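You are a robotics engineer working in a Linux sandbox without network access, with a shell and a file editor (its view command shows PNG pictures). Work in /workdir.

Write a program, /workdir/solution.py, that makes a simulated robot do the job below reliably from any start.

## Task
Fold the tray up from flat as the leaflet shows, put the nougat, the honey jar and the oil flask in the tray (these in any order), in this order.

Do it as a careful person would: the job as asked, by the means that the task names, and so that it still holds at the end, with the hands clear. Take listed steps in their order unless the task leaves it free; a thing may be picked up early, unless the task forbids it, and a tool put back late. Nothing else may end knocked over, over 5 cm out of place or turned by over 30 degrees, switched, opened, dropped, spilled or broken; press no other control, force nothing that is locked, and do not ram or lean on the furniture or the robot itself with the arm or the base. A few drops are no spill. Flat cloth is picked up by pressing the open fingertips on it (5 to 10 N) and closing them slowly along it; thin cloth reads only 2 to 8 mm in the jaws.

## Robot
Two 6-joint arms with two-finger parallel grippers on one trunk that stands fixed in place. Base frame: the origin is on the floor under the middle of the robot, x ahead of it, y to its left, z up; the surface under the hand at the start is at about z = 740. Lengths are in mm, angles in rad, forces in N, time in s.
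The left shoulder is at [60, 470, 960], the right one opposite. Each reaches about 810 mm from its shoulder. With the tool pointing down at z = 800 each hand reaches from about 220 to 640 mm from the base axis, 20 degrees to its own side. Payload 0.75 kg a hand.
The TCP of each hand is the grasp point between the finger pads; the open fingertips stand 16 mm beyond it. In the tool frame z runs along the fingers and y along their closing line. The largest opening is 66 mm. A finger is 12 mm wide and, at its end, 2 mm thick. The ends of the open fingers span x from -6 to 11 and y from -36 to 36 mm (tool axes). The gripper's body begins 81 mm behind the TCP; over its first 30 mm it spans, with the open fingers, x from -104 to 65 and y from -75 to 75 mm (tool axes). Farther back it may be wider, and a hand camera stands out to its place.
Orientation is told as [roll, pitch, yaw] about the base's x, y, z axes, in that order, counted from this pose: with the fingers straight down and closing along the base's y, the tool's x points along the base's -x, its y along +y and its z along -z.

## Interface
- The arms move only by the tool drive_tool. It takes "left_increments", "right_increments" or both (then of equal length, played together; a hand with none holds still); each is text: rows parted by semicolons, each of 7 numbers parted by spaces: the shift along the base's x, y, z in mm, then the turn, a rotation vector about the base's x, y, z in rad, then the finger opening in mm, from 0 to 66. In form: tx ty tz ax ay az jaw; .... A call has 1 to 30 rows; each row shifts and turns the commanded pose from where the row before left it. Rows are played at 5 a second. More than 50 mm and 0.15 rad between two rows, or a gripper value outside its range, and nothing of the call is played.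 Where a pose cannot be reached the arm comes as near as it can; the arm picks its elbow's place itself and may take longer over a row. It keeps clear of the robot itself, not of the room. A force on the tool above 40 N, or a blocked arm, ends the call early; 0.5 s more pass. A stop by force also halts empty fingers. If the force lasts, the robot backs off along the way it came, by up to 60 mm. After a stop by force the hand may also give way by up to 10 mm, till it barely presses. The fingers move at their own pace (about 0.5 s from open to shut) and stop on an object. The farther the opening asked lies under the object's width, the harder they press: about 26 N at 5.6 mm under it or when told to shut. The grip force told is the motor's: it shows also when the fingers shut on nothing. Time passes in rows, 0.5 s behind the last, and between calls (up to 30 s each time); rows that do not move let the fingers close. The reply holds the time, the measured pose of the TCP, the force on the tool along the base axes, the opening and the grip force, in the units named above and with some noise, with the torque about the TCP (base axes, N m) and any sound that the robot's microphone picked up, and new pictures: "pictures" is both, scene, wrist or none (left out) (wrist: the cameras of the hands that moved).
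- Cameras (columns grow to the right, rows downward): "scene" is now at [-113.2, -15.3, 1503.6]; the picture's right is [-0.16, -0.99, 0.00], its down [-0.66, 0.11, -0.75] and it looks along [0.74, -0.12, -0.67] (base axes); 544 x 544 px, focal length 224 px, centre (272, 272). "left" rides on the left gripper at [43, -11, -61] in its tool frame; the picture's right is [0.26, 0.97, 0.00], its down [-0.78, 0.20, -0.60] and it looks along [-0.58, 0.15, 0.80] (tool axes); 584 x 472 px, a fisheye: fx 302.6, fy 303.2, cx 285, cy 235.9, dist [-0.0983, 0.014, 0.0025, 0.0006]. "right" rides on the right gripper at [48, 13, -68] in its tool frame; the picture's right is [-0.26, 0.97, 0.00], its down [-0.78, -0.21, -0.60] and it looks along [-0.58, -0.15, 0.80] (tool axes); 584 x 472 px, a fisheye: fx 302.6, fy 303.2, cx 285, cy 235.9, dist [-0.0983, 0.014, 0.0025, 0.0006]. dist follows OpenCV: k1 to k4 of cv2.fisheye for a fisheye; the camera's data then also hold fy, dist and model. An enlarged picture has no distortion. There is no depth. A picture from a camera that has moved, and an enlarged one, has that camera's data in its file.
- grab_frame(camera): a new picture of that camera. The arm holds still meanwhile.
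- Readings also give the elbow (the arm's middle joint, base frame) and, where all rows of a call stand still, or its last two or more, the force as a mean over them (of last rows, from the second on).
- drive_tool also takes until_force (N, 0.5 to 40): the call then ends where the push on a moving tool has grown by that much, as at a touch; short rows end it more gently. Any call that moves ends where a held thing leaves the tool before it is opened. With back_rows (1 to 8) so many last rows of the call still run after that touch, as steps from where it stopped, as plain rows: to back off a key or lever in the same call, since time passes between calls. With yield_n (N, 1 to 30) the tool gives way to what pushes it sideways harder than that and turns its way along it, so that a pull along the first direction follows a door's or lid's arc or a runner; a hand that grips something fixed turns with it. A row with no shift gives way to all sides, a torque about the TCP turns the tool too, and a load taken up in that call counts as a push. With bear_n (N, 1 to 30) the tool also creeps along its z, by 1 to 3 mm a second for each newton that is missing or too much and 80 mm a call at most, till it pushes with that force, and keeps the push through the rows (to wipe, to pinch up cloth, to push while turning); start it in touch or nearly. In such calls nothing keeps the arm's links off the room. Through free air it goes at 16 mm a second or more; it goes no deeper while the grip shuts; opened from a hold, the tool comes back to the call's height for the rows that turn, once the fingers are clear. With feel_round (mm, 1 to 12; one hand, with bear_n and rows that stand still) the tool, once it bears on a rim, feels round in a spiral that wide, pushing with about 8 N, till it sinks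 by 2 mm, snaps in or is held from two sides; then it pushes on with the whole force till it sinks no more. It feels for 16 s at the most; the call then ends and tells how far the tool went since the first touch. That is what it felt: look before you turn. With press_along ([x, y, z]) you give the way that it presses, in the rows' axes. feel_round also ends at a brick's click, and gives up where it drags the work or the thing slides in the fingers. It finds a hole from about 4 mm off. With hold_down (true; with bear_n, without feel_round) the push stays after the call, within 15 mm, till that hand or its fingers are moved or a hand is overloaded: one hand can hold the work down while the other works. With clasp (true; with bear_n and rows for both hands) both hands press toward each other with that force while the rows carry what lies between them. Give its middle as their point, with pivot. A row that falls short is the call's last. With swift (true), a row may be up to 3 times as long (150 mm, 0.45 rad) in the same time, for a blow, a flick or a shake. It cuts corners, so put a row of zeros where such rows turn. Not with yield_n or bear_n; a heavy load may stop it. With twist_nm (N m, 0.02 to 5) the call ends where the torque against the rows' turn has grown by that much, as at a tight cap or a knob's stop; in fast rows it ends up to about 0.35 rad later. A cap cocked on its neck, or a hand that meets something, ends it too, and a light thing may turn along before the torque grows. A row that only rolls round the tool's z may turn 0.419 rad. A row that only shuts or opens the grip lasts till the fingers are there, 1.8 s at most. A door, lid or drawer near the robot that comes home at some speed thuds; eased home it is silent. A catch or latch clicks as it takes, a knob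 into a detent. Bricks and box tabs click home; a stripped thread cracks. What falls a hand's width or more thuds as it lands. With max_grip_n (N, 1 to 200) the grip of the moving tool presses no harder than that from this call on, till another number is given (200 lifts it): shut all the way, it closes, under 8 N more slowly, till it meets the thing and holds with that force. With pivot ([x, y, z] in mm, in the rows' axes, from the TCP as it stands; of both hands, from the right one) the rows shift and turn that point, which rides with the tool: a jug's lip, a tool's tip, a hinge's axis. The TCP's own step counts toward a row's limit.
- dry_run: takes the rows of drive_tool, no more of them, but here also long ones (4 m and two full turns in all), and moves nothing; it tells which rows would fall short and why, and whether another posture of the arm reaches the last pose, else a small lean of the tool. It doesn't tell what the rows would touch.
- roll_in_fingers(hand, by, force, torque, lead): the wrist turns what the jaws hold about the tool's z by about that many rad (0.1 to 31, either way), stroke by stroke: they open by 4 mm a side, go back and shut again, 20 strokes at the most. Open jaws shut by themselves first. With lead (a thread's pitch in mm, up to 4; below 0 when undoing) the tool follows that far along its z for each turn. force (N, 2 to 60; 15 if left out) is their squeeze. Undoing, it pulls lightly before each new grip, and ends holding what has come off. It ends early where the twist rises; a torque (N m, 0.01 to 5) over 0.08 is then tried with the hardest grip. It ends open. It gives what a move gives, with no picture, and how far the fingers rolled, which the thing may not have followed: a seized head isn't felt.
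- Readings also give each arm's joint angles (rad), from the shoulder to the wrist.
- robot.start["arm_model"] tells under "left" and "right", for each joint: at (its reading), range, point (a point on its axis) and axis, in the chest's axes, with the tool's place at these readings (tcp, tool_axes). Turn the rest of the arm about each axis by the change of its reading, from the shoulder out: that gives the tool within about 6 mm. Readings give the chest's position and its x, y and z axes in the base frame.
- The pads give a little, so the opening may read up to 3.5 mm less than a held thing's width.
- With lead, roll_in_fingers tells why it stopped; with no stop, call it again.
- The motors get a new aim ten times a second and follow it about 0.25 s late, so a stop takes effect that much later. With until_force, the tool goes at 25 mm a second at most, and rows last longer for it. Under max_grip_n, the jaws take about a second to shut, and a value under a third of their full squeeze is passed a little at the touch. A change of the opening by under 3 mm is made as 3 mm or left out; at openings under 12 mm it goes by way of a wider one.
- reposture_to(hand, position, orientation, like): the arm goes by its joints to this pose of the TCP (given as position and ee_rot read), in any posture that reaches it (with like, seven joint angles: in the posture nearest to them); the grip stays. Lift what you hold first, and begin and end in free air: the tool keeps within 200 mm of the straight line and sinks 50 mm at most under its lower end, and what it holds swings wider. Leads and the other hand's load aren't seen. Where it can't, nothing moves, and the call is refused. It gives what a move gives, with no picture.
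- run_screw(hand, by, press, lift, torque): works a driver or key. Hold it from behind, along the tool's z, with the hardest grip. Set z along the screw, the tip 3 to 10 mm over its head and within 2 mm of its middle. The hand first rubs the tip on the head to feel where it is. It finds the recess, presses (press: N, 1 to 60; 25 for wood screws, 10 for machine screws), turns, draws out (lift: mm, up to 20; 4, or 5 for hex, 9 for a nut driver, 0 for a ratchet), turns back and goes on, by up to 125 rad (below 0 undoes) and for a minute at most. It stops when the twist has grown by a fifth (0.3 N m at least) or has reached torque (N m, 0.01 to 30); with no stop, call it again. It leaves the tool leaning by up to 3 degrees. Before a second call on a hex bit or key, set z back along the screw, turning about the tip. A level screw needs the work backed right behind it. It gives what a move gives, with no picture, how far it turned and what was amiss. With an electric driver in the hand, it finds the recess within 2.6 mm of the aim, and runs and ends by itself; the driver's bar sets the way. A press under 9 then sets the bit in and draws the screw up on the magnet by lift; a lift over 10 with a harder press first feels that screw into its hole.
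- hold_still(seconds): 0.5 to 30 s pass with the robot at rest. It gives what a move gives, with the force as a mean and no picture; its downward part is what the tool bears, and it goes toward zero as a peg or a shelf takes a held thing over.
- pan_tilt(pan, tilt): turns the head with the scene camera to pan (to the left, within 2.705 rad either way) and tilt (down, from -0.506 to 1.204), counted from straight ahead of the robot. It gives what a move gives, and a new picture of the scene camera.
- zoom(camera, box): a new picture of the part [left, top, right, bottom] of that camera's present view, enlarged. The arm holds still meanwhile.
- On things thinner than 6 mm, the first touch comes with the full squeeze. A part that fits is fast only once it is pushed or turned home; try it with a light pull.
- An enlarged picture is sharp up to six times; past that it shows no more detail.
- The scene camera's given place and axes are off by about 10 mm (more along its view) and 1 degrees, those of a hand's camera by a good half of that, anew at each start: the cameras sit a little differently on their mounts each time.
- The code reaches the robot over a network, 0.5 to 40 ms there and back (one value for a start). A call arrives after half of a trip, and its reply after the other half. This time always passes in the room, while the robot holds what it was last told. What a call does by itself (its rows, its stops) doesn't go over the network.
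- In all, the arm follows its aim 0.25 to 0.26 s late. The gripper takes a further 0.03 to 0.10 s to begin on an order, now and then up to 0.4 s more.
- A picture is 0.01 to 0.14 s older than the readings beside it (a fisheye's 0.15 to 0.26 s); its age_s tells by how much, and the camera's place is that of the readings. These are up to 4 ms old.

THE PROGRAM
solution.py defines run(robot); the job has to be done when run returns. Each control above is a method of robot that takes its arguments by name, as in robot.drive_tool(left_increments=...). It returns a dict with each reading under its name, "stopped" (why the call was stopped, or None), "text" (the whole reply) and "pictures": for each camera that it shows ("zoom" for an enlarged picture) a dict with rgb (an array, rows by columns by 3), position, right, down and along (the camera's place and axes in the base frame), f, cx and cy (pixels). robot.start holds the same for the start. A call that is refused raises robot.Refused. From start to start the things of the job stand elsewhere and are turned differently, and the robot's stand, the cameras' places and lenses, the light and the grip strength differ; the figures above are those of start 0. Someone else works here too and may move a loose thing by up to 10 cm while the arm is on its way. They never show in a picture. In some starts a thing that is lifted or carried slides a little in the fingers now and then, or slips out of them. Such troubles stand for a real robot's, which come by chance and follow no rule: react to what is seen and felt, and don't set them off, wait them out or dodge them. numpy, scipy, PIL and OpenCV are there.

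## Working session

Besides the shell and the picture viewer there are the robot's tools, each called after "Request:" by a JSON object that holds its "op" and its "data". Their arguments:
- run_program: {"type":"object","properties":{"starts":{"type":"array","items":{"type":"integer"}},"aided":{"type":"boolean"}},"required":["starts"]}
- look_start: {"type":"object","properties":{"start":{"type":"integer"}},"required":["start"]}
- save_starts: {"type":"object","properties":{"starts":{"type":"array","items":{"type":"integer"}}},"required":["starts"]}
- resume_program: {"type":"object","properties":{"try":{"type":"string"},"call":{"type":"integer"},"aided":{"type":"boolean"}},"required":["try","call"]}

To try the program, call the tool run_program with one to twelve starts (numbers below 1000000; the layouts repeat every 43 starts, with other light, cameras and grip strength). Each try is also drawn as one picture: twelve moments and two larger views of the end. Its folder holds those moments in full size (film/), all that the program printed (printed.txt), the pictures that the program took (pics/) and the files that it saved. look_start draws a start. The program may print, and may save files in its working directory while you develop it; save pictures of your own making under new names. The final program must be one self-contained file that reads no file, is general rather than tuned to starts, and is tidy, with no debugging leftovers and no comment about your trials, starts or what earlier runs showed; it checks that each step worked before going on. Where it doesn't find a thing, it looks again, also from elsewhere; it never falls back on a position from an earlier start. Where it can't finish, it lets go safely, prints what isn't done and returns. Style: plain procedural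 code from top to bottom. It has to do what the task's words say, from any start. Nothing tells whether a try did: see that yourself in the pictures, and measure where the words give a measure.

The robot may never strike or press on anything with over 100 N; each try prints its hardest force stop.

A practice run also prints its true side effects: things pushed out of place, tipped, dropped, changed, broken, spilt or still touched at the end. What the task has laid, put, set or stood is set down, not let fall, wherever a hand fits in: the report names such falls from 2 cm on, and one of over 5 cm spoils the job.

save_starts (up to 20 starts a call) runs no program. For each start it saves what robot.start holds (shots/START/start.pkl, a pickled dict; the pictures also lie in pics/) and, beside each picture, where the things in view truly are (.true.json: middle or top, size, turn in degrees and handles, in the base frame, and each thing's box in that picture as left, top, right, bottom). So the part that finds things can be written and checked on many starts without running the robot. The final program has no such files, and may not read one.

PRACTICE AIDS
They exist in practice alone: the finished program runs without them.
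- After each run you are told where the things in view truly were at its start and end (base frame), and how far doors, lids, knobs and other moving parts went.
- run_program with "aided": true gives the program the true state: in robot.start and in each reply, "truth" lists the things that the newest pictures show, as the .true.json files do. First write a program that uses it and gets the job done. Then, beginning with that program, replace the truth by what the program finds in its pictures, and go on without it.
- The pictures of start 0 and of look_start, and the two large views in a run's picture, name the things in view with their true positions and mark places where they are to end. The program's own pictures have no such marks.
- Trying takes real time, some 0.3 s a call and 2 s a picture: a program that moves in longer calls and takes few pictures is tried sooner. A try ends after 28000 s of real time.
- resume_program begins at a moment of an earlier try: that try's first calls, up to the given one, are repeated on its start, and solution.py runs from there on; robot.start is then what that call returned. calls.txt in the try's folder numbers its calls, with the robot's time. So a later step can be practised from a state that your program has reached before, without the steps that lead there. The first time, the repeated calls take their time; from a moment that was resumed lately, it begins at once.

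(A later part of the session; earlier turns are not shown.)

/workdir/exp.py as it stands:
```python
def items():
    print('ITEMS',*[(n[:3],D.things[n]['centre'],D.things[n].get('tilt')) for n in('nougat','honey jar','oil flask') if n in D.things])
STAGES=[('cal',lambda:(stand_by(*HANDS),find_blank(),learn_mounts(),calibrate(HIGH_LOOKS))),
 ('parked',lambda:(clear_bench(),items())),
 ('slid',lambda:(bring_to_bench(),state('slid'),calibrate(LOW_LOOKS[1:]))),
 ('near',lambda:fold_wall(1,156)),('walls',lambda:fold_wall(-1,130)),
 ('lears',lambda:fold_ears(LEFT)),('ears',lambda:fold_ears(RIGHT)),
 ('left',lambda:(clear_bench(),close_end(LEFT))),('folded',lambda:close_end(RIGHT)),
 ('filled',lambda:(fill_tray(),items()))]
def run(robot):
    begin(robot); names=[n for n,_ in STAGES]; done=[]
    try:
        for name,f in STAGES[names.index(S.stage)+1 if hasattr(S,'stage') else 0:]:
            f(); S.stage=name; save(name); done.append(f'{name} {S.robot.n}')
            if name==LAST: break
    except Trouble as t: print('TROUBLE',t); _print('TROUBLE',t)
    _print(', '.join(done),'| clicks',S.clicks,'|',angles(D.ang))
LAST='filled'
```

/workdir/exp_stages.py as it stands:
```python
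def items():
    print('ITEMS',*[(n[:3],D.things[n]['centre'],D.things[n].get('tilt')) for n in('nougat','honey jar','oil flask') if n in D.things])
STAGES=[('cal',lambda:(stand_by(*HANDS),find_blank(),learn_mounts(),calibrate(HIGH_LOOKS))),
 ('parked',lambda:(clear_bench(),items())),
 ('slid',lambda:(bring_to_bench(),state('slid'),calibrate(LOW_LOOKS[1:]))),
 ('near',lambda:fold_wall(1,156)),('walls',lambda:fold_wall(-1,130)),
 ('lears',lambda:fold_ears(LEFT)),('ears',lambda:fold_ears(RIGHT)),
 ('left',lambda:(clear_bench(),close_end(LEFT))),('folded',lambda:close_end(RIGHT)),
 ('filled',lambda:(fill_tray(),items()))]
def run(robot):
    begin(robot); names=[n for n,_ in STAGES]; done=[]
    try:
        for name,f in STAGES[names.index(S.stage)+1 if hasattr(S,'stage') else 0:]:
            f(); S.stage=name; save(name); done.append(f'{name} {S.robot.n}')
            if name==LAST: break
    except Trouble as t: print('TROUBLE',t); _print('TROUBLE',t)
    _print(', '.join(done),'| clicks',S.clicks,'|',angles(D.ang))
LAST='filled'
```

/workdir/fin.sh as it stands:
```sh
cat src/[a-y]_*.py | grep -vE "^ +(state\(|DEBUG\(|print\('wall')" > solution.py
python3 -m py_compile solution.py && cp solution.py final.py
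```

Request:
{"op": "resume_program", "data": {"try": "116_start60", "call": 292, "aided": true}}

```text
start 60: the program ran to its end; ended at 642 s after 212 calls; force stops 0; side effects: none; picture: runs/117_start60/film.png
truly, at the start (base frame, mm): tray middle [493.0, -35.0, 741.0], turned -81.0 degrees; nougat middle [569.0, 284.0, 756.0], turned 102.0 degrees; tray inside top [497.0, -34.0, 743.0], turned -81.0 degrees; honey jar middle [395.0, 232.0, 772.0], turned -172.0 degrees; oil flask middle [534.0, -334.0, 803.0], turned -11.0 degrees; tray front wall middle [401.0, -50.0, 741.0], turned to 0.0 degrees (shut 90.0, open 0.0); tray right front ear middle [425.0, -192.0, 741.0], turned to 0.0 degrees (shut 90.0, open 0.0); tray left front ear middle [379.0, 93.0, 741.0], turned to 0.0 degrees (shut 90.0, open 0.0); tray left inner wall middle [460.0, 167.0, 741.0], turned to 0.0 degrees (shut 90.0, open 0.0); tray left wall top middle [464.0, 138.0, 741.0], turned to 0.0 degrees (shut 90.0, open 0.0); tray left outer wall middle [469.0, 108.0, 741.0], turned to 0.0 degrees (shut 90.0, open 0.0); tray right outer wall middle [516.0, -178.0, 741.0], turned to 0.0 degrees (shut 90.0, open 0.0); tray right wall top middle [521.0, -207.0, 741.0], turned to 0.0 degrees (shut 90.0, open 0.0); tray right inner wall middle [526.0, -236.0, 741.0], turned to 0.0 degrees (shut 90.0, open 0.0); tray left back ear middle [560.0, 123.0, 741.0], turned to 0.0 degrees (shut 90.0, open 0.0); tray back wall middle [585.0, -20.0, 741.0], turned to 0.0 degrees (shut 90.0, open 0.0)
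truly, at the end (base frame, mm): tray middle [381.0, 5.0, 741.0], turned -92.0 degrees; nougat middle [558.0, 489.0, 756.0], turned 179.0 degrees; tray inside top [385.0, 5.0, 743.0], turned -92.0 degrees; honey jar middle [395.0, 488.0, 772.0], turned -144.0 degrees; oil flask middle [536.0, -493.0, 803.0], turned -27.0 degrees; tray back wall middle [453.0, 3.0, 768.0], turned to 77.1 degrees (shut 90.0, open 0.0); tray front wall middle [312.0, 7.0, 768.0], turned to 84.7 degrees (shut 90.0, open 0.0); tray left inner wall middle [386.0, 209.0, 742.0], turned to -0.0 degrees (shut 90.0, open 0.0); tray left wall top middle [386.0, 180.0, 742.0], turned to 0.2 degrees (shut 90.0, open 0.0); tray left back ear middle [427.0, 121.0, 773.0], turned to 86.3 degrees (shut 90.0, open 0.0); tray left front ear middle [345.0, 123.0, 769.0], turned to 87.1 degrees (shut 90.0, open 0.0); tray left outer wall middle [385.0, 150.0, 742.0], turned to 0.0 degrees (shut 90.0, open 0.0); tray right back ear middle [449.0, -141.0, 766.0], turned to -0.0 degrees (shut 90.0, open 0.0); tray right outer wall middle [377.0, -140.0, 742.0], turned to 0.0 degrees (shut 90.0, open 0.0); tray right front ear middle [305.0, -137.0, 766.0], turned to -5.9 degrees (shut 90.0, open 0.0); tray right wall top middle [376.0, -170.0, 742.0], turned to 0.3 degrees (shut 90.0, open 0.0)
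truly, parts that move: tray front wall turns from 90 (shut) to 0 (open) degrees: 0 at the start, -0.3 to 142.4 on the way, 84.7 at the end; tray right front ear turns from 90 (shut) to 0 (open) degrees: 0 at the start, -17.4 to 0 on the way, -5.9 at the end; tray left front ear turns from 90 (shut) to 0 (open) degrees: 0 at the start, -17.4 to 148.5 on the way, 87.1 at the end; tray left inner wall turns from 90 (shut) to 0 (open) degrees: 0 at the start, 0 to 0 on the way, -0 at the end; tray left wall top turns from 90 (shut) to 0 (open) degrees: 0 at the start, 0 to 0.2 on the way, 0.2 at the end; tray left outer wall turns from 90 (shut) to 0 (open) degrees: 0 at the start, 0 to 0.6 on the way, 0 at the end; tray right outer wall turns from 90 (shut) to 0 (open) degrees: 0 at the start, 0 to 0.2 on the way, 0 at the end; tray right wall top turns from 90 (shut) to 0 (open) degrees: 0 at the start, 0 to 0.3 on the way, 0.3 at the end
after 15.627394235875453 [386.5  -0.5   1.6] [386.   -1.    1.6] N=84 F=16 LN=-6 RN=-6
raised 77.52622218485317 [386.6  -1.9   1.6] [386.   -2.    1.6] N=84 F=78 LN=-6 RN=-6
pushed [360.   39.    1.4] N=84 F=78 LN=-6 RN=-6
after 77.43740062802736 [386.5   7.2   1.6] [382.    8.    1.5] N=84 F=78 LN=-6 RN=-6
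walls 443, lears 504 | clicks 0 | N=85 F=77 LN=87 LF=86 RN=-6
```

```bash
cd /workdir; cp exp_stages.py exp.py; sh fin.sh; python3 tmp/lint.py; awk 'length>120' solution.py | wc -l; wc -l solution.py; cp solution.py old/final_118.py; grep -nE "state\(|DEBUG|truth|open\(|pickle|print\(" solution.py; head -30 solution.py
```

```text
unused global run
unused in match score
undefined set()
0
1762 solution.py
1429:def footprint(item):
1435:    return min(np.maximum(np.linalg.norm(points[:, :2] - other.at, axis=1) - footprint(other),
1629:            if other is not item and np.linalg.norm(at - other.at) < footprint(other) + 85]
1759:        print("Done: the tray is folded, and the nougat, the honey jar and the oil flask are in it.")
1761:        print("Not done: %s (%s)." % (undone, trouble))
"""Fold a roll-end card tray from its flat blank and stand the nougat, the honey jar and the oil flask in it.

Lengths are in mm. The tray's frame has u along its length (to the robot's left), v across it (toward the robot)
and z up from the table. One running estimate holds the arms' joint offsets, the cameras' mounts, the tray's place
and the angles of its twelve creases; every look at the tray's outline refines it.
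"""
import re
from types import SimpleNamespace

import cv2
import numpy as np
from scipy.spatial.transform import Rotation

LEFT, RIGHT = "left", "right"
HANDS = (LEFT, RIGHT)
SIDE = {LEFT: 1, RIGHT: -1}
OTHER = {LEFT: RIGHT, RIGHT: LEFT}
TABLE_Z = 740.0
TABLE = (np.array([0, 0, TABLE_Z]), np.eye(3))
DOWN = np.diag([-1.0, 1.0, -1.0])
OPEN = 66.0
TIP = np.array([2.5, 0.0, 16.0])
CORNER = np.array([7.65, 0.0, 16.0])

S = SimpleNamespace()


class Trouble(Exception):
    """A step did not work and could not be put right."""
```

Request:
{"op": "run_program", "data": {"starts": [65,66,67,68,69,70]}}

```text
start 65: the program ran to its end; ended at 1206 s after 879 calls; force stops 0; side effects: none; picture: runs/118_start65/film.png
truly, at the start (base frame, mm): tray middle [384.0, -53.0, 741.0], turned 99.0 degrees; nougat middle [358.0, 336.0, 756.0], turned 138.0 degrees; tray inside top [380.0, -54.0, 743.0], turned 99.0 degrees; honey jar middle [372.0, 229.0, 772.0], turned -158.0 degrees; oil flask middle [603.0, -315.0, 803.0], turned 22.0 degrees; tray right inner wall middle [353.0, 149.0, 741.0], turned to 0.0 degrees (shut 90.0, open 0.0); tray right wall top middle [358.0, 120.0, 741.0], turned to 0.0 degrees (shut 90.0, open 0.0); tray right outer wall middle [362.0, 90.0, 741.0], turned to 0.0 degrees (shut 90.0, open 0.0); tray right front ear middle [453.0, 104.0, 741.0], turned to 0.0 degrees (shut 90.0, open 0.0); tray back wall middle [292.0, -68.0, 741.0], turned to 0.0 degrees (shut 90.0, open 0.0); tray left back ear middle [316.0, -210.0, 741.0], turned to 0.0 degrees (shut 90.0, open 0.0); tray left outer wall middle [407.0, -197.0, 741.0], turned to 0.0 degrees (shut 90.0, open 0.0); tray left wall top middle [411.0, -226.0,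 741.0], turned to 0.0 degrees (shut 90.0, open 0.0); tray right back ear middle [272.0, 75.0, 741.0], turned to 0.0 degrees (shut 90.0, open 0.0); tray left inner wall middle [416.0, -255.0, 741.0], turned to 0.0 degrees (shut 90.0, open 0.0); tray front wall middle [476.0, -39.0, 741.0], turned to 0.0 degrees (shut 90.0, open 0.0)
truly, at the end (base frame, mm): tray middle [382.0, -7.0, 741.0], turned 91.0 degrees; nougat middle [383.0, 51.0, 759.0], turned 90.0 degrees; tray inside top [378.0, -7.0, 743.0], turned 91.0 degrees; honey jar middle [384.0, -20.0, 775.0], turned 152.0 degrees; oil flask middle [382.0, -80.0, 806.0], turned 98.0 degrees; tray right wall top middle [380.0, 108.0, 795.0], turned to 86.3 degrees (shut 90.0, open 0.0); tray left wall top middle [383.0, -122.0, 795.0], turned to 86.4 degrees (shut 90.0, open 0.0); tray right back ear middle [343.0, 108.0, 767.0], turned to 89.6 degrees (shut 90.0, open 0.0); tray right outer wall middle [380.0, 112.0, 768.0], turned to 89.5 degrees (shut 90.0, open 0.0); tray right inner wall middle [380.0, 104.0, 769.0], turned to 92.9 degrees (shut 90.0, open 0.0); tray left outer wall middle [383.0, -126.0, 768.0], turned to 89.5 degrees (shut 90.0, open 0.0); tray left inner wall middle [383.0, -118.0, 769.0], turned to 92.8 degrees (shut 90.0, open 0.0)
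truly, parts that move: tray right inner wall turns from 90 (shut) to 0 (open) degrees: 0 at the start, 0 to 116.3 on the way, 92.9 at the end; tray right wall top turns from 90 (shut) to 0 (open) degrees: 0 at the start, -1.3 to 98.8 on the way, 86.3 at the end; tray right outer wall turns from 90 (shut) to 0 (open) degrees: 0 at the start, -0.1 to 90.6 on the way, 89.5 at the end; tray right front ear turns from 90 (shut) to 0 (open) degrees: 0 at the start, 0 to 148.4 on the way, 89.6 at the end; tray back wall turns from 90 (shut) to 0 (open) degrees: 0 at the start, 0 to 143.1 on the way, 89.4 at the end; tray left back ear turns from 90 (shut) to 0 (open) degrees: 0 at the start, -19.5 to 149.3 on the way, 89.6 at the end; tray left outer wall turns from 90 (shut) to 0 (open) degrees: 0 at the start, -0.1 to 90.5 on the way, 89.5 at the end; tray left wall top turns from 90 (shut) to 0 (open) degrees: 0 at the start, -0.1 to 98.9 on the way, 86.4 at the end
Done: the tray is folded, and the nougat, the honey jar and the oil flask are in it.

start 66: the program ran to its end; ended at 1094 s after 791 calls; force stops 1, the hardest at 50 N; side effects: none; picture: runs/118_start66/film.png
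truly, at the start (base frame, mm): tray middle [487.0, 22.0, 741.0], turned -72.0 degrees; nougat middle [394.0, 479.0, 756.0], turned 16.0 degrees; tray inside top [490.0, 23.0, 743.0], turned -72.0 degrees; honey jar middle [508.0, 349.0, 772.0], turned -61.0 degrees; oil flask middle [319.0, -185.0, 803.0], turned 27.0 degrees; tray front wall middle [398.0, -7.0, 741.0], turned to 0.0 degrees (shut 90.0, open 0.0); tray right front ear middle [443.0, -144.0, 741.0], turned to 0.0 degrees (shut 90.0, open 0.0); tray left inner wall middle [424.0, 216.0, 741.0], turned to 0.0 degrees (shut 90.0, open 0.0); tray left wall top middle [433.0, 188.0, 741.0], turned to 0.0 degrees (shut 90.0, open 0.0); tray right outer wall middle [531.0, -117.0, 741.0], turned to 0.0 degrees (shut 90.0, open 0.0); tray left back ear middle [530.0, 187.0, 741.0], turned to 0.0 degrees (shut 90.0, open 0.0); tray left outer wall middle [442.0, 160.0, 741.0], turned to 0.0 degrees (shut 90.0, open 0.0); tray right wall top middle [540.0, -145.0, 741.0], turned to 0.0 degrees (shut 90.0, open 0.0); tray left front ear middle [355.0, 131.0, 741.0], turned to 0.0 degrees (shut 90.0, open 0.0); tray right inner wall middle [549.0, -173.0, 741.0], turned to 0.0 degrees (shut 90.0, open 0.0); tray back wall middle [575.0, 50.0, 741.0], turned to 0.0 degrees (shut 90.0, open 0.0)
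truly, at the end (base frame, mm): tray middle [374.0, -7.0, 741.0], turned -85.0 degrees; nougat middle [371.0, 55.0, 759.0], turned -85.0 degrees; tray inside top [378.0, -6.0, 743.0], turned -85.0 degrees; honey jar middle [380.0, -19.0, 775.0], turned -131.0 degrees; oil flask middle [385.0, -80.0, 806.0], turned 76.0 degrees; tray left wall top middle [364.0, 108.0, 795.0], turned to 85.2 degrees (shut 90.0, open 0.0); tray right wall top middle [385.0, -121.0, 795.0], turned to 86.5 degrees (shut 90.0, open 0.0); tray left outer wall middle [363.0, 111.0, 768.0], turned to 89.5 degrees (shut 90.0, open 0.0); tray left inner wall middle [364.0, 104.0, 769.0], turned to 94.0 degrees (shut 90.0, open 0.0); tray right outer wall middle [386.0, -125.0, 768.0], turned to 89.5 degrees (shut 90.0, open 0.0); tray right inner wall middle [385.0, -118.0, 769.0], turned to 92.7 degrees (shut 90.0, open 0.0)
truly, parts that move: tray front wall turns from 90 (shut) to 0 (open) degrees: 0 at the start, 0 to 142.5 on the way, 89.4 at the end; tray right front ear turns from 90 (shut) to 0 (open) degrees: 0 at the start, -17.5 to 149.7 on the way, 89.6 at the end; tray left inner wall turns from 90 (shut) to 0 (open) degrees: 0 at the start, -0.1 to 112.2 on the way, 94 at the end; tray left wall top turns from 90 (shut) to 0 (open) degrees: 0 at the start, 0 to 99.3 on the way, 85.2 at the end; tray right outer wall turns from 90 (shut) to 0 (open) degrees: 0 at the start, -0.1 to 90.5 on the way, 89.5 at the end; tray left back ear turns from 90 (shut) to 0 (open) degrees: 0 at the start, 0 to 148.2 on the way, 89.6 at the end; tray left outer wall turns from 90 (shut) to 0 (open) degrees: 0 at the start, -0.1 to 90.6 on the way, 89.5 at the end; tray right wall top turns from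 90 (shut) to 0 (open) degrees: 0 at the start, -0.1 to 99.1 on the way, 86.5 at the end
Done: the tray is folded, and the nougat, the honey jar and the oil flask are in it.

start 67: the program ran to its end; ended at 1128 s after 847 calls; force stops 0; side effects: none; picture: runs/118_start67/film.png
truly, at the start (base frame, mm): tray middle [366.0, 77.0, 741.0], turned 76.0 degrees; nougat middle [520.0, 386.0, 756.0], turned 134.0 degrees; tray inside top [362.0, 78.0, 743.0], turned 76.0 degrees; honey jar middle [318.0, 337.0, 772.0], turned -127.0 degrees; oil flask middle [495.0, -254.0, 803.0], turned -61.0 degrees; tray right inner wall middle [414.0, 276.0, 741.0], turned to 0.0 degrees (shut 90.0, open 0.0); tray right wall top middle [407.0, 247.0, 741.0], turned to 0.0 degrees (shut 90.0, open 0.0); tray right outer wall middle [400.0, 218.0, 741.0], turned to 0.0 degrees (shut 90.0, open 0.0); tray right back ear middle [311.0, 240.0, 741.0], turned to 0.0 degrees (shut 90.0, open 0.0); tray right front ear middle [489.0, 196.0, 741.0], turned to 0.0 degrees (shut 90.0, open 0.0); tray left back ear middle [243.0, -41.0, 741.0], turned to 0.0 degrees (shut 90.0, open 0.0); tray left outer wall middle [332.0, -63.0, 741.0], turned to 0.0 degrees (shut 90.0, open 0.0); tray left wall top middle [325.0, -92.0, 741.0], turned to 0.0 degrees (shut 90.0, open 0.0); tray left inner wall middle [318.0, -121.0, 741.0], turned to 0.0 degrees (shut 90.0, open 0.0); tray back wall middle [276.0, 99.0, 741.0], turned to 0.0 degrees (shut 90.0, open 0.0); tray left front ear middle [421.0, -85.0, 741.0], turned to 0.0 degrees (shut 90.0, open 0.0)
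truly, at the end (base frame, mm): tray middle [365.0, -12.0, 741.0], turned 87.0 degrees; nougat middle [370.0, 49.0, 759.0], turned 86.0 degrees; tray inside top [361.0, -11.0, 743.0], turned 87.0 degrees; honey jar middle [366.0, -22.0, 775.0], turned 168.0 degrees; oil flask middle [362.0, -83.0, 806.0], turned -4.0 degrees; tray right wall top middle [371.0, 103.0, 795.0], turned to 86.3 degrees (shut 90.0, open 0.0); tray left wall top middle [358.0, -127.0, 795.0], turned to 85.2 degrees (shut 90.0, open 0.0); tray right back ear middle [334.0, 105.0, 767.0], turned to 89.6 degrees (shut 90.0, open 0.0); tray right outer wall middle [372.0, 107.0, 768.0], turned to 89.5 degrees (shut 90.0, open 0.0); tray right inner wall middle [371.0, 100.0, 769.0], turned to 92.9 degrees (shut 90.0, open 0.0); tray left outer wall middle [358.0, -130.0, 768.0], turned to 89.5 degrees (shut 90.0, open 0.0); tray left inner wall middle [358.0, -123.0, 769.0], turned to 94.0 degrees (shut 90.0, open 0.0)
truly, parts that move: tray right inner wall turns from 90 (shut) to 0 (open) degrees: 0 at the start, 0 to 111 on the way, 92.9 at the end; tray right wall top turns from 90 (shut) to 0 (open) degrees: 0 at the start, 0 to 98.8 on the way, 86.3 at the end; tray right outer wall turns from 90 (shut) to 0 (open) degrees: 0 at the start, -0.1 to 90.6 on the way, 89.5 at the end; tray right back ear turns from 90 (shut) to 0 (open) degrees: 0 at the start, -19.6 to 149.4 on the way, 89.6 at the end; tray right front ear turns from 90 (shut) to 0 (open) degrees: 0 at the start, -0.1 to 147.8 on the way, 89.6 at the end; tray left back ear turns from 90 (shut) to 0 (open) degrees: 0 at the start, -19.6 to 147.8 on the way, 89.6 at the end; tray left outer wall turns from 90 (shut) to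 0 (open) degrees: 0 at the start, -0.1 to 90.5 on the way, 89.5 at the end; tray left wall top turns from 90 (shut) to 0 (open) degrees: 0 at the start, -0.1 to 98.6 on the way, 85.2 at the end
Done: the tray is folded, and the nougat, the honey jar and the oil flask are in it.

start 68: the program ran to its end; ended at 1140 s after 833 calls; force stops 0; side effects: none; picture: runs/118_start68/film.png
truly, at the start (base frame, mm): tray middle [441.0, -68.0, 741.0], turned -82.0 degrees; nougat middle [472.0, 284.0, 756.0], turned 11.0 degrees; tray inside top [445.0, -67.0, 743.0], turned -82.0 degrees; honey jar middle [374.0, 256.0, 772.0], turned 113.0 degrees; oil flask middle [388.0, -321.0, 803.0], turned 112.0 degrees; tray front wall middle [349.0, -81.0, 741.0], turned to 0.0 degrees (shut 90.0, open 0.0); tray left front ear middle [329.0, 62.0, 741.0], turned to 0.0 degrees (shut 90.0, open 0.0); tray left wall top middle [416.0, 105.0, 741.0], turned to 0.0 degrees (shut 90.0, open 0.0); tray left inner wall middle [412.0, 134.0, 741.0], turned to 0.0 degrees (shut 90.0, open 0.0); tray left outer wall middle [420.0, 76.0, 741.0], turned to 0.0 degrees (shut 90.0, open 0.0); tray right front ear middle [371.0, -224.0, 741.0], turned to 0.0 degrees (shut 90.0, open 0.0); tray right outer wall middle [462.0, -211.0, 741.0], turned to 0.0 degrees (shut 90.0, open 0.0); tray left back ear middle [511.0, 89.0, 741.0], turned to 0.0 degrees (shut 90.0, open 0.0); tray right wall top middle [467.0, -241.0, 741.0], turned to 0.0 degrees (shut 90.0, open 0.0); tray back wall middle [533.0, -54.0, 741.0], turned to 0.0 degrees (shut 90.0, open 0.0); tray right inner wall middle [471.0, -270.0, 741.0], turned to 0.0 degrees (shut 90.0, open 0.0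)
truly, at the end (base frame, mm): tray middle [374.0, -12.0, 741.0], turned -85.0 degrees; nougat middle [372.0, 47.0, 759.0], turned -85.0 degrees; tray inside top [378.0, -12.0, 743.0], turned -85.0 degrees; honey jar middle [382.0, -27.0, 775.0], turned 62.0 degrees; oil flask middle [384.0, -88.0, 806.0], turned 177.0 degrees; tray right wall top middle [385.0, -127.0, 795.0], turned to 86.1 degrees (shut 90.0, open 0.0); tray left wall top middle [364.0, 102.0, 795.0], turned to 85.7 degrees (shut 90.0, open 0.0); tray right outer wall middle [385.0, -131.0, 768.0], turned to 89.5 degrees (shut 90.0, open 0.0); tray right inner wall middle [384.0, -123.0, 769.0], turned to 93.1 degrees (shut 90.0, open 0.0); tray left outer wall middle [364.0, 106.0, 768.0], turned to 89.5 degrees (shut 90.0, open 0.0); tray left inner wall middle [365.0, 99.0, 769.0], turned to 93.5 degrees (shut 90.0, open 0.0); tray left front ear middle [327.0, 99.0, 767.0], turned to 89.6 degrees (shut 90.0, open 0.0)
truly, parts that move: tray front wall turns from 90 (shut) to 0 (open) degrees: 0 at the start, 0 to 140.7 on the way, 89.4 at the end; tray left front ear turns from 90 (shut) to 0 (open) degrees: 0 at the start, -12.7 to 149.2 on the way, 89.6 at the end; tray left wall top turns from 90 (shut) to 0 (open) degrees: 0 at the start, -0.2 to 98.5 on the way, 85.7 at the end; tray left inner wall turns from 90 (shut) to 0 (open) degrees: 0 at the start, -0.1 to 111.6 on the way, 93.5 at the end; tray left outer wall turns from 90 (shut) to 0 (open) degrees: 0 at the start, -0.1 to 90.6 on the way, 89.5 at the end; tray right front ear turns from 90 (shut) to 0 (open) degrees: 0 at the start, -12.7 to 148.2 on the way, 89.6 at the end; tray right outer wall turns from 90 (shut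) to 0 (open) degrees: 0 at the start, -0.1 to 90.5 on the way, 89.5 at the end; tray left back ear turns from 90 (shut) to 0 (open) degrees: 0 at the start, -0.3 to 149.2 on the way, 89.6 at the end
Done: the tray is folded, and the nougat, the honey jar and the oil flask are in it.

start 69: the program ran to its end; ended at 1148 s after 839 calls; force stops 0; side effects: none; picture: runs/118_start69/film.png
truly, at the start (base frame, mm): tray middle [456.0, 141.0, 741.0], turned 101.0 degrees; nougat middle [409.0, 444.0, 756.0], turned -177.0 degrees; tray inside top [452.0, 140.0, 743.0], turned 101.0 degrees; honey jar middle [650.0, 389.0, 772.0], turned -99.0 degrees; oil flask middle [667.0, -238.0, 803.0], turned -16.0 degrees; tray right inner wall middle [419.0, 342.0, 741.0], turned to 0.0 degrees (shut 90.0, open 0.0); tray right wall top middle [424.0, 313.0, 741.0], turned to 0.0 degrees (shut 90.0, open 0.0); tray right outer wall middle [430.0, 284.0, 741.0], turned to 0.0 degrees (shut 90.0, open 0.0); tray right front ear middle [520.0, 300.0, 741.0], turned to 0.0 degrees (shut 90.0, open 0.0); tray right back ear middle [340.0, 266.0, 741.0], turned to 0.0 degrees (shut 90.0, open 0.0); tray front wall middle [548.0, 158.0, 741.0], turned to 0.0 degrees (shut 90.0, open 0.0); tray left back ear middle [392.0, -18.0, 741.0], turned to 0.0 degrees (shut 90.0, open 0.0); tray back wall middle [365.0, 124.0, 741.0], turned to 0.0 degrees (shut 90.0, open 0.0); tray left outer wall middle [483.0, -1.0, 741.0], turned to 0.0 degrees (shut 90.0, open 0.0); tray left wall top middle [488.0, -31.0, 741.0], turned to 0.0 degrees (shut 90.0, open 0.0); tray left inner wall middle [494.0, -60.0, 741.0], turned to 0.0 degrees (shut 90.0, open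 0.0)
truly, at the end (base frame, mm): tray middle [379.0, 0.0, 741.0], turned 89.0 degrees; nougat middle [383.0, 61.0, 759.0], turned 89.0 degrees; tray inside top [375.0, 0.0, 743.0], turned 89.0 degrees; honey jar middle [382.0, -13.0, 775.0], turned -171.0 degrees; oil flask middle [382.0, -76.0, 806.0], turned 58.0 degrees; tray right wall top middle [381.0, 115.0, 795.0], turned to 85.3 degrees (shut 90.0, open 0.0); tray left wall top middle [378.0, -116.0, 795.0], turned to 84.3 degrees (shut 90.0, open 0.0); tray right back ear middle [343.0, 115.0, 767.0], turned to 89.6 degrees (shut 90.0, open 0.0); tray right outer wall middle [381.0, 118.0, 768.0], turned to 89.5 degrees (shut 90.0, open 0.0); tray right inner wall middle [381.0, 111.0, 769.0], turned to 93.9 degrees (shut 90.0, open 0.0); tray left outer wall middle [378.0, -119.0, 768.0], turned to 89.5 degrees (shut 90.0, open 0.0); tray left inner wall middle [378.0, -112.0, 769.0], turned to 94.9 degrees (shut 90.0, open 0.0)
truly, parts that move: tray right inner wall turns from 90 (shut) to 0 (open) degrees: 0 at the start, -0.3 to 111.3 on the way, 93.9 at the end; tray right wall top turns from 90 (shut) to 0 (open) degrees: 0 at the start, 0 to 98.9 on the way, 85.3 at the end; tray right outer wall turns from 90 (shut) to 0 (open) degrees: 0 at the start, -0.1 to 90.7 on the way, 89.5 at the end; tray right front ear turns from 90 (shut) to 0 (open) degrees: 0 at the start, 0 to 147.8 on the way, 89.6 at the end; tray right back ear turns from 90 (shut) to 0 (open) degrees: 0 at the start, -17.6 to 149.1 on the way, 89.6 at the end; tray front wall turns from 90 (shut) to 0 (open) degrees: 0 at the start, 0 to 130.7 on the way, 89.4 at the end; tray left back ear turns from 90 (shut) to 0 (open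) degrees: 0 at the start, -17.6 to 148.4 on the way, 89.6 at the end; tray back wall turns from 90 (shut) to 0 (open) degrees: 0 at the start, 0 to 142.6 on the way, 89.4 at the end
Done: the tray is folded, and the nougat, the honey jar and the oil flask are in it.

start 70: the program ran to its end; ended at 1089 s after 777 calls; force stops 1, the hardest at 58 N; side effects: none; picture: runs/118_start70/film.png
truly, at the start (base frame, mm): tray middle [379.0, -42.0, 741.0], turned -82.0 degrees; nougat middle [563.0, 0.0, 756.0], turned -84.0 degrees; tray inside top [383.0, -41.0, 743.0], turned -82.0 degrees; honey jar middle [497.0, 196.0, 772.0], turned -150.0 degrees; oil flask middle [276.0, -453.0, 803.0], turned 115.0 degrees; tray left outer wall middle [359.0, 102.0, 741.0], turned to 0.0 degrees (shut 90.0, open 0.0); tray left wall top middle [354.0, 131.0, 741.0], turned to 0.0 degrees (shut 90.0, open 0.0); tray left front ear middle [268.0, 88.0, 741.0], turned to 0.0 degrees (shut 90.0, open 0.0); tray left inner wall middle [350.0, 160.0, 741.0], turned to 0.0 degrees (shut 90.0, open 0.0); tray right wall top middle [404.0, -215.0, 741.0], turned to 0.0 degrees (shut 90.0, open 0.0); tray right inner wall middle [408.0, -244.0, 741.0], turned to 0.0 degrees (shut 90.0, open 0.0); tray right front ear middle [309.0, -198.0, 741.0], turned to 0.0 degrees (shut 90.0, open 0.0); tray right outer wall middle [400.0, -185.0, 741.0], turned to 0.0 degrees (shut 90.0, open 0.0); tray left back ear middle [449.0, 114.0, 741.0], turned to 0.0 degrees (shut 90.0, open 0.0); tray front wall middle [287.0, -55.0, 741.0], turned to 0.0 degrees (shut 90.0, open 0.0); tray back wall middle [471.0, -28.0, 741.0], turned to 0.0 degrees (shut 90.0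, open 0.0)
truly, at the end (base frame, mm): tray middle [374.0, -13.0, 741.0], turned -93.0 degrees; nougat middle [379.0, 50.0, 759.0], turned -94.0 degrees; tray inside top [378.0, -13.0, 743.0], turned -93.0 degrees; honey jar middle [375.0, -27.0, 775.0], turned 143.0 degrees; oil flask middle [371.0, -87.0, 806.0], turned 96.0 degrees; tray right wall top middle [367.0, -128.0, 795.0], turned to 85.5 degrees (shut 90.0, open 0.0); tray left wall top middle [380.0, 102.0, 795.0], turned to 86.0 degrees (shut 90.0, open 0.0); tray right outer wall middle [367.0, -131.0, 768.0], turned to 89.5 degrees (shut 90.0, open 0.0); tray right inner wall middle [367.0, -124.0, 769.0], turned to 93.7 degrees (shut 90.0, open 0.0); tray left front ear middle [343.0, 104.0, 767.0], turned to 89.6 degrees (shut 90.0, open 0.0); tray left outer wall middle [381.0, 106.0, 768.0], turned to 89.5 degrees (shut 90.0, open 0.0); tray left inner wall middle [380.0, 99.0, 769.0], turned to 93.2 degrees (shut 90.0, open 0.0)
truly, parts that move: tray left outer wall turns from 90 (shut) to 0 (open) degrees: 0 at the start, -0.1 to 90.6 on the way, 89.5 at the end; tray left wall top turns from 90 (shut) to 0 (open) degrees: 0 at the start, 0 to 99.2 on the way, 86 at the end; tray left front ear turns from 90 (shut) to 0 (open) degrees: 0 at the start, -19 to 147.6 on the way, 89.6 at the end; tray left inner wall turns from 90 (shut) to 0 (open) degrees: 0 at the start, 0 to 112.3 on the way, 93.2 at the end; tray right wall top turns from 90 (shut) to 0 (open) degrees: 0 at the start, -0.1 to 99.1 on the way, 85.5 at the end; tray right inner wall turns from 90 (shut) to 0 (open) degrees: 0 at the start, -0.1 to 112.8 on the way, 93.7 at the end; tray right front ear turns from 90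 (shut) to 0 (open) degrees: 0 at the start, -19 to 150.1 on the way, 89.6 at the end; tray right outer wall turns from 90 (shut) to 0 (open) degrees: 0 at the start, -0.1 to 90.5 on the way, 89.5 at the end
Done: the tray is folded, and the nougat, the honey jar and the oil flask are in it.
```

```bash
cd /workdir; cmp solution.py old/final_118.py && echo same; ls runs/118_start70 runs/118_start70/film; for s in 66 70; do echo == $s; grep -niE "stop|force" runs/118_start$s/calls.txt | cut -c1-200 | head -5; done; head -5 runs/118_start70/calls.txt | cut -c1-250; cat mont.py
```

```text
same
runs/118_start70:
calls.txt
film
film.png
pics
printed.txt
solution.py

runs/118_start70/film:
00_0s.png
01_41s.png
02_91s.png
03_132s.png
04_186s.png
05_257s.png
06_396s.png
07_546s.png
08_673s.png
09_786s.png
10_974s.png
11_1089s.png
== 66
== 70
1 2.2 s drive_tool
2 2.2 s zoom
3 5.5 s drive_tool
4 6.5 s hold_still
5 6.5 s grab_frame
import sys,cv2,numpy as np
def mont(files,out,cols=2,scale=1.0,labels=None):
    ims=[cv2.imread(f) if isinstance(f,str) else f for f in files]
    ims=[cv2.resize(i,None,fx=scale,fy=scale,interpolation=cv2.INTER_AREA if scale<1 else cv2.INTER_CUBIC) for i in ims]
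    h=max(i.shape[0] for i in ims); w=max(i.shape[1] for i in ims)
    rows=(len(ims)+cols-1)//cols
    M=np.zeros((rows*h,cols*w,3),np.uint8)
    for k,i in enumerate(ims):
        r,c=divmod(k,cols); M[r*h:r*h+i.shape[0],c*w:c*w+i.shape[1]]=i
        lab=labels[k] if labels else (files[k].split('/')[-1][:-4] if isinstance(files[k],str) else '')
        cv2.putText(M,lab,(c*w+3,r*h+14),0,0.45,(0,255,255),1)
    cv2.imwrite(out,M)
if __name__=='__main__':
    mont(sys.argv[4:],sys.argv[1],int(sys.argv[2]),float(sys.argv[3]))
```

View /workdir/runs/118_start70/film.png

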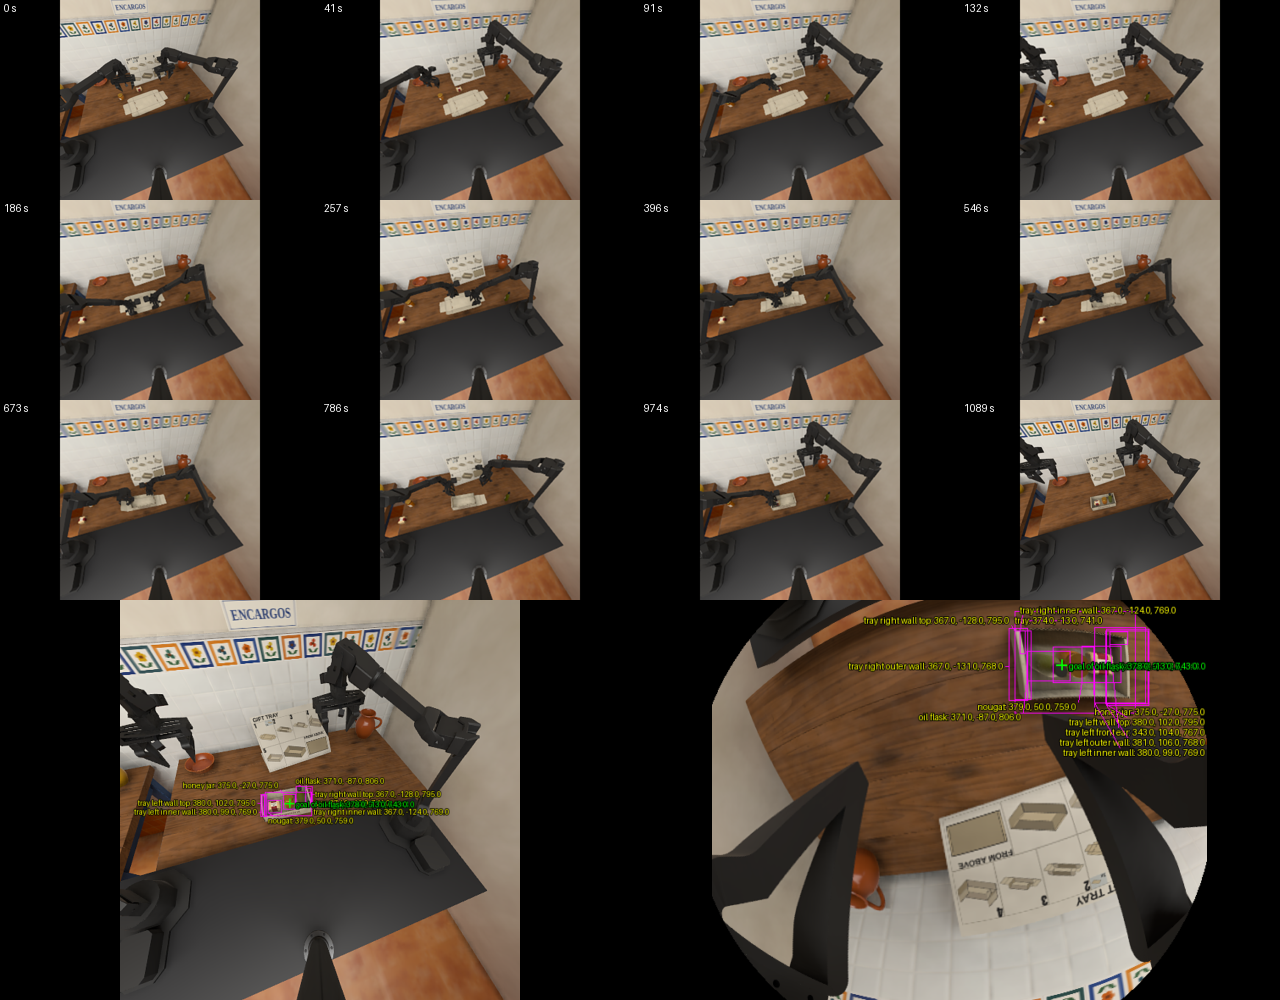

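```bash
cd /workdir; ls -ld --time-style=full-iso runs/117* runs/118_* | awk '{print $6,$7,$9}'
```

```text
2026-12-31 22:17:22.425955579 runs/117_start60
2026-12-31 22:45:57.870027934 runs/118_start65
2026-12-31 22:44:08.290023312 runs/118_start66
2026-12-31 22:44:30.790024261 runs/118_start67
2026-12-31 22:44:58.202025417 runs/118_start68
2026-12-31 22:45:26.058026592 runs/118_start69
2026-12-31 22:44:06.574023240 runs/118_start70
```

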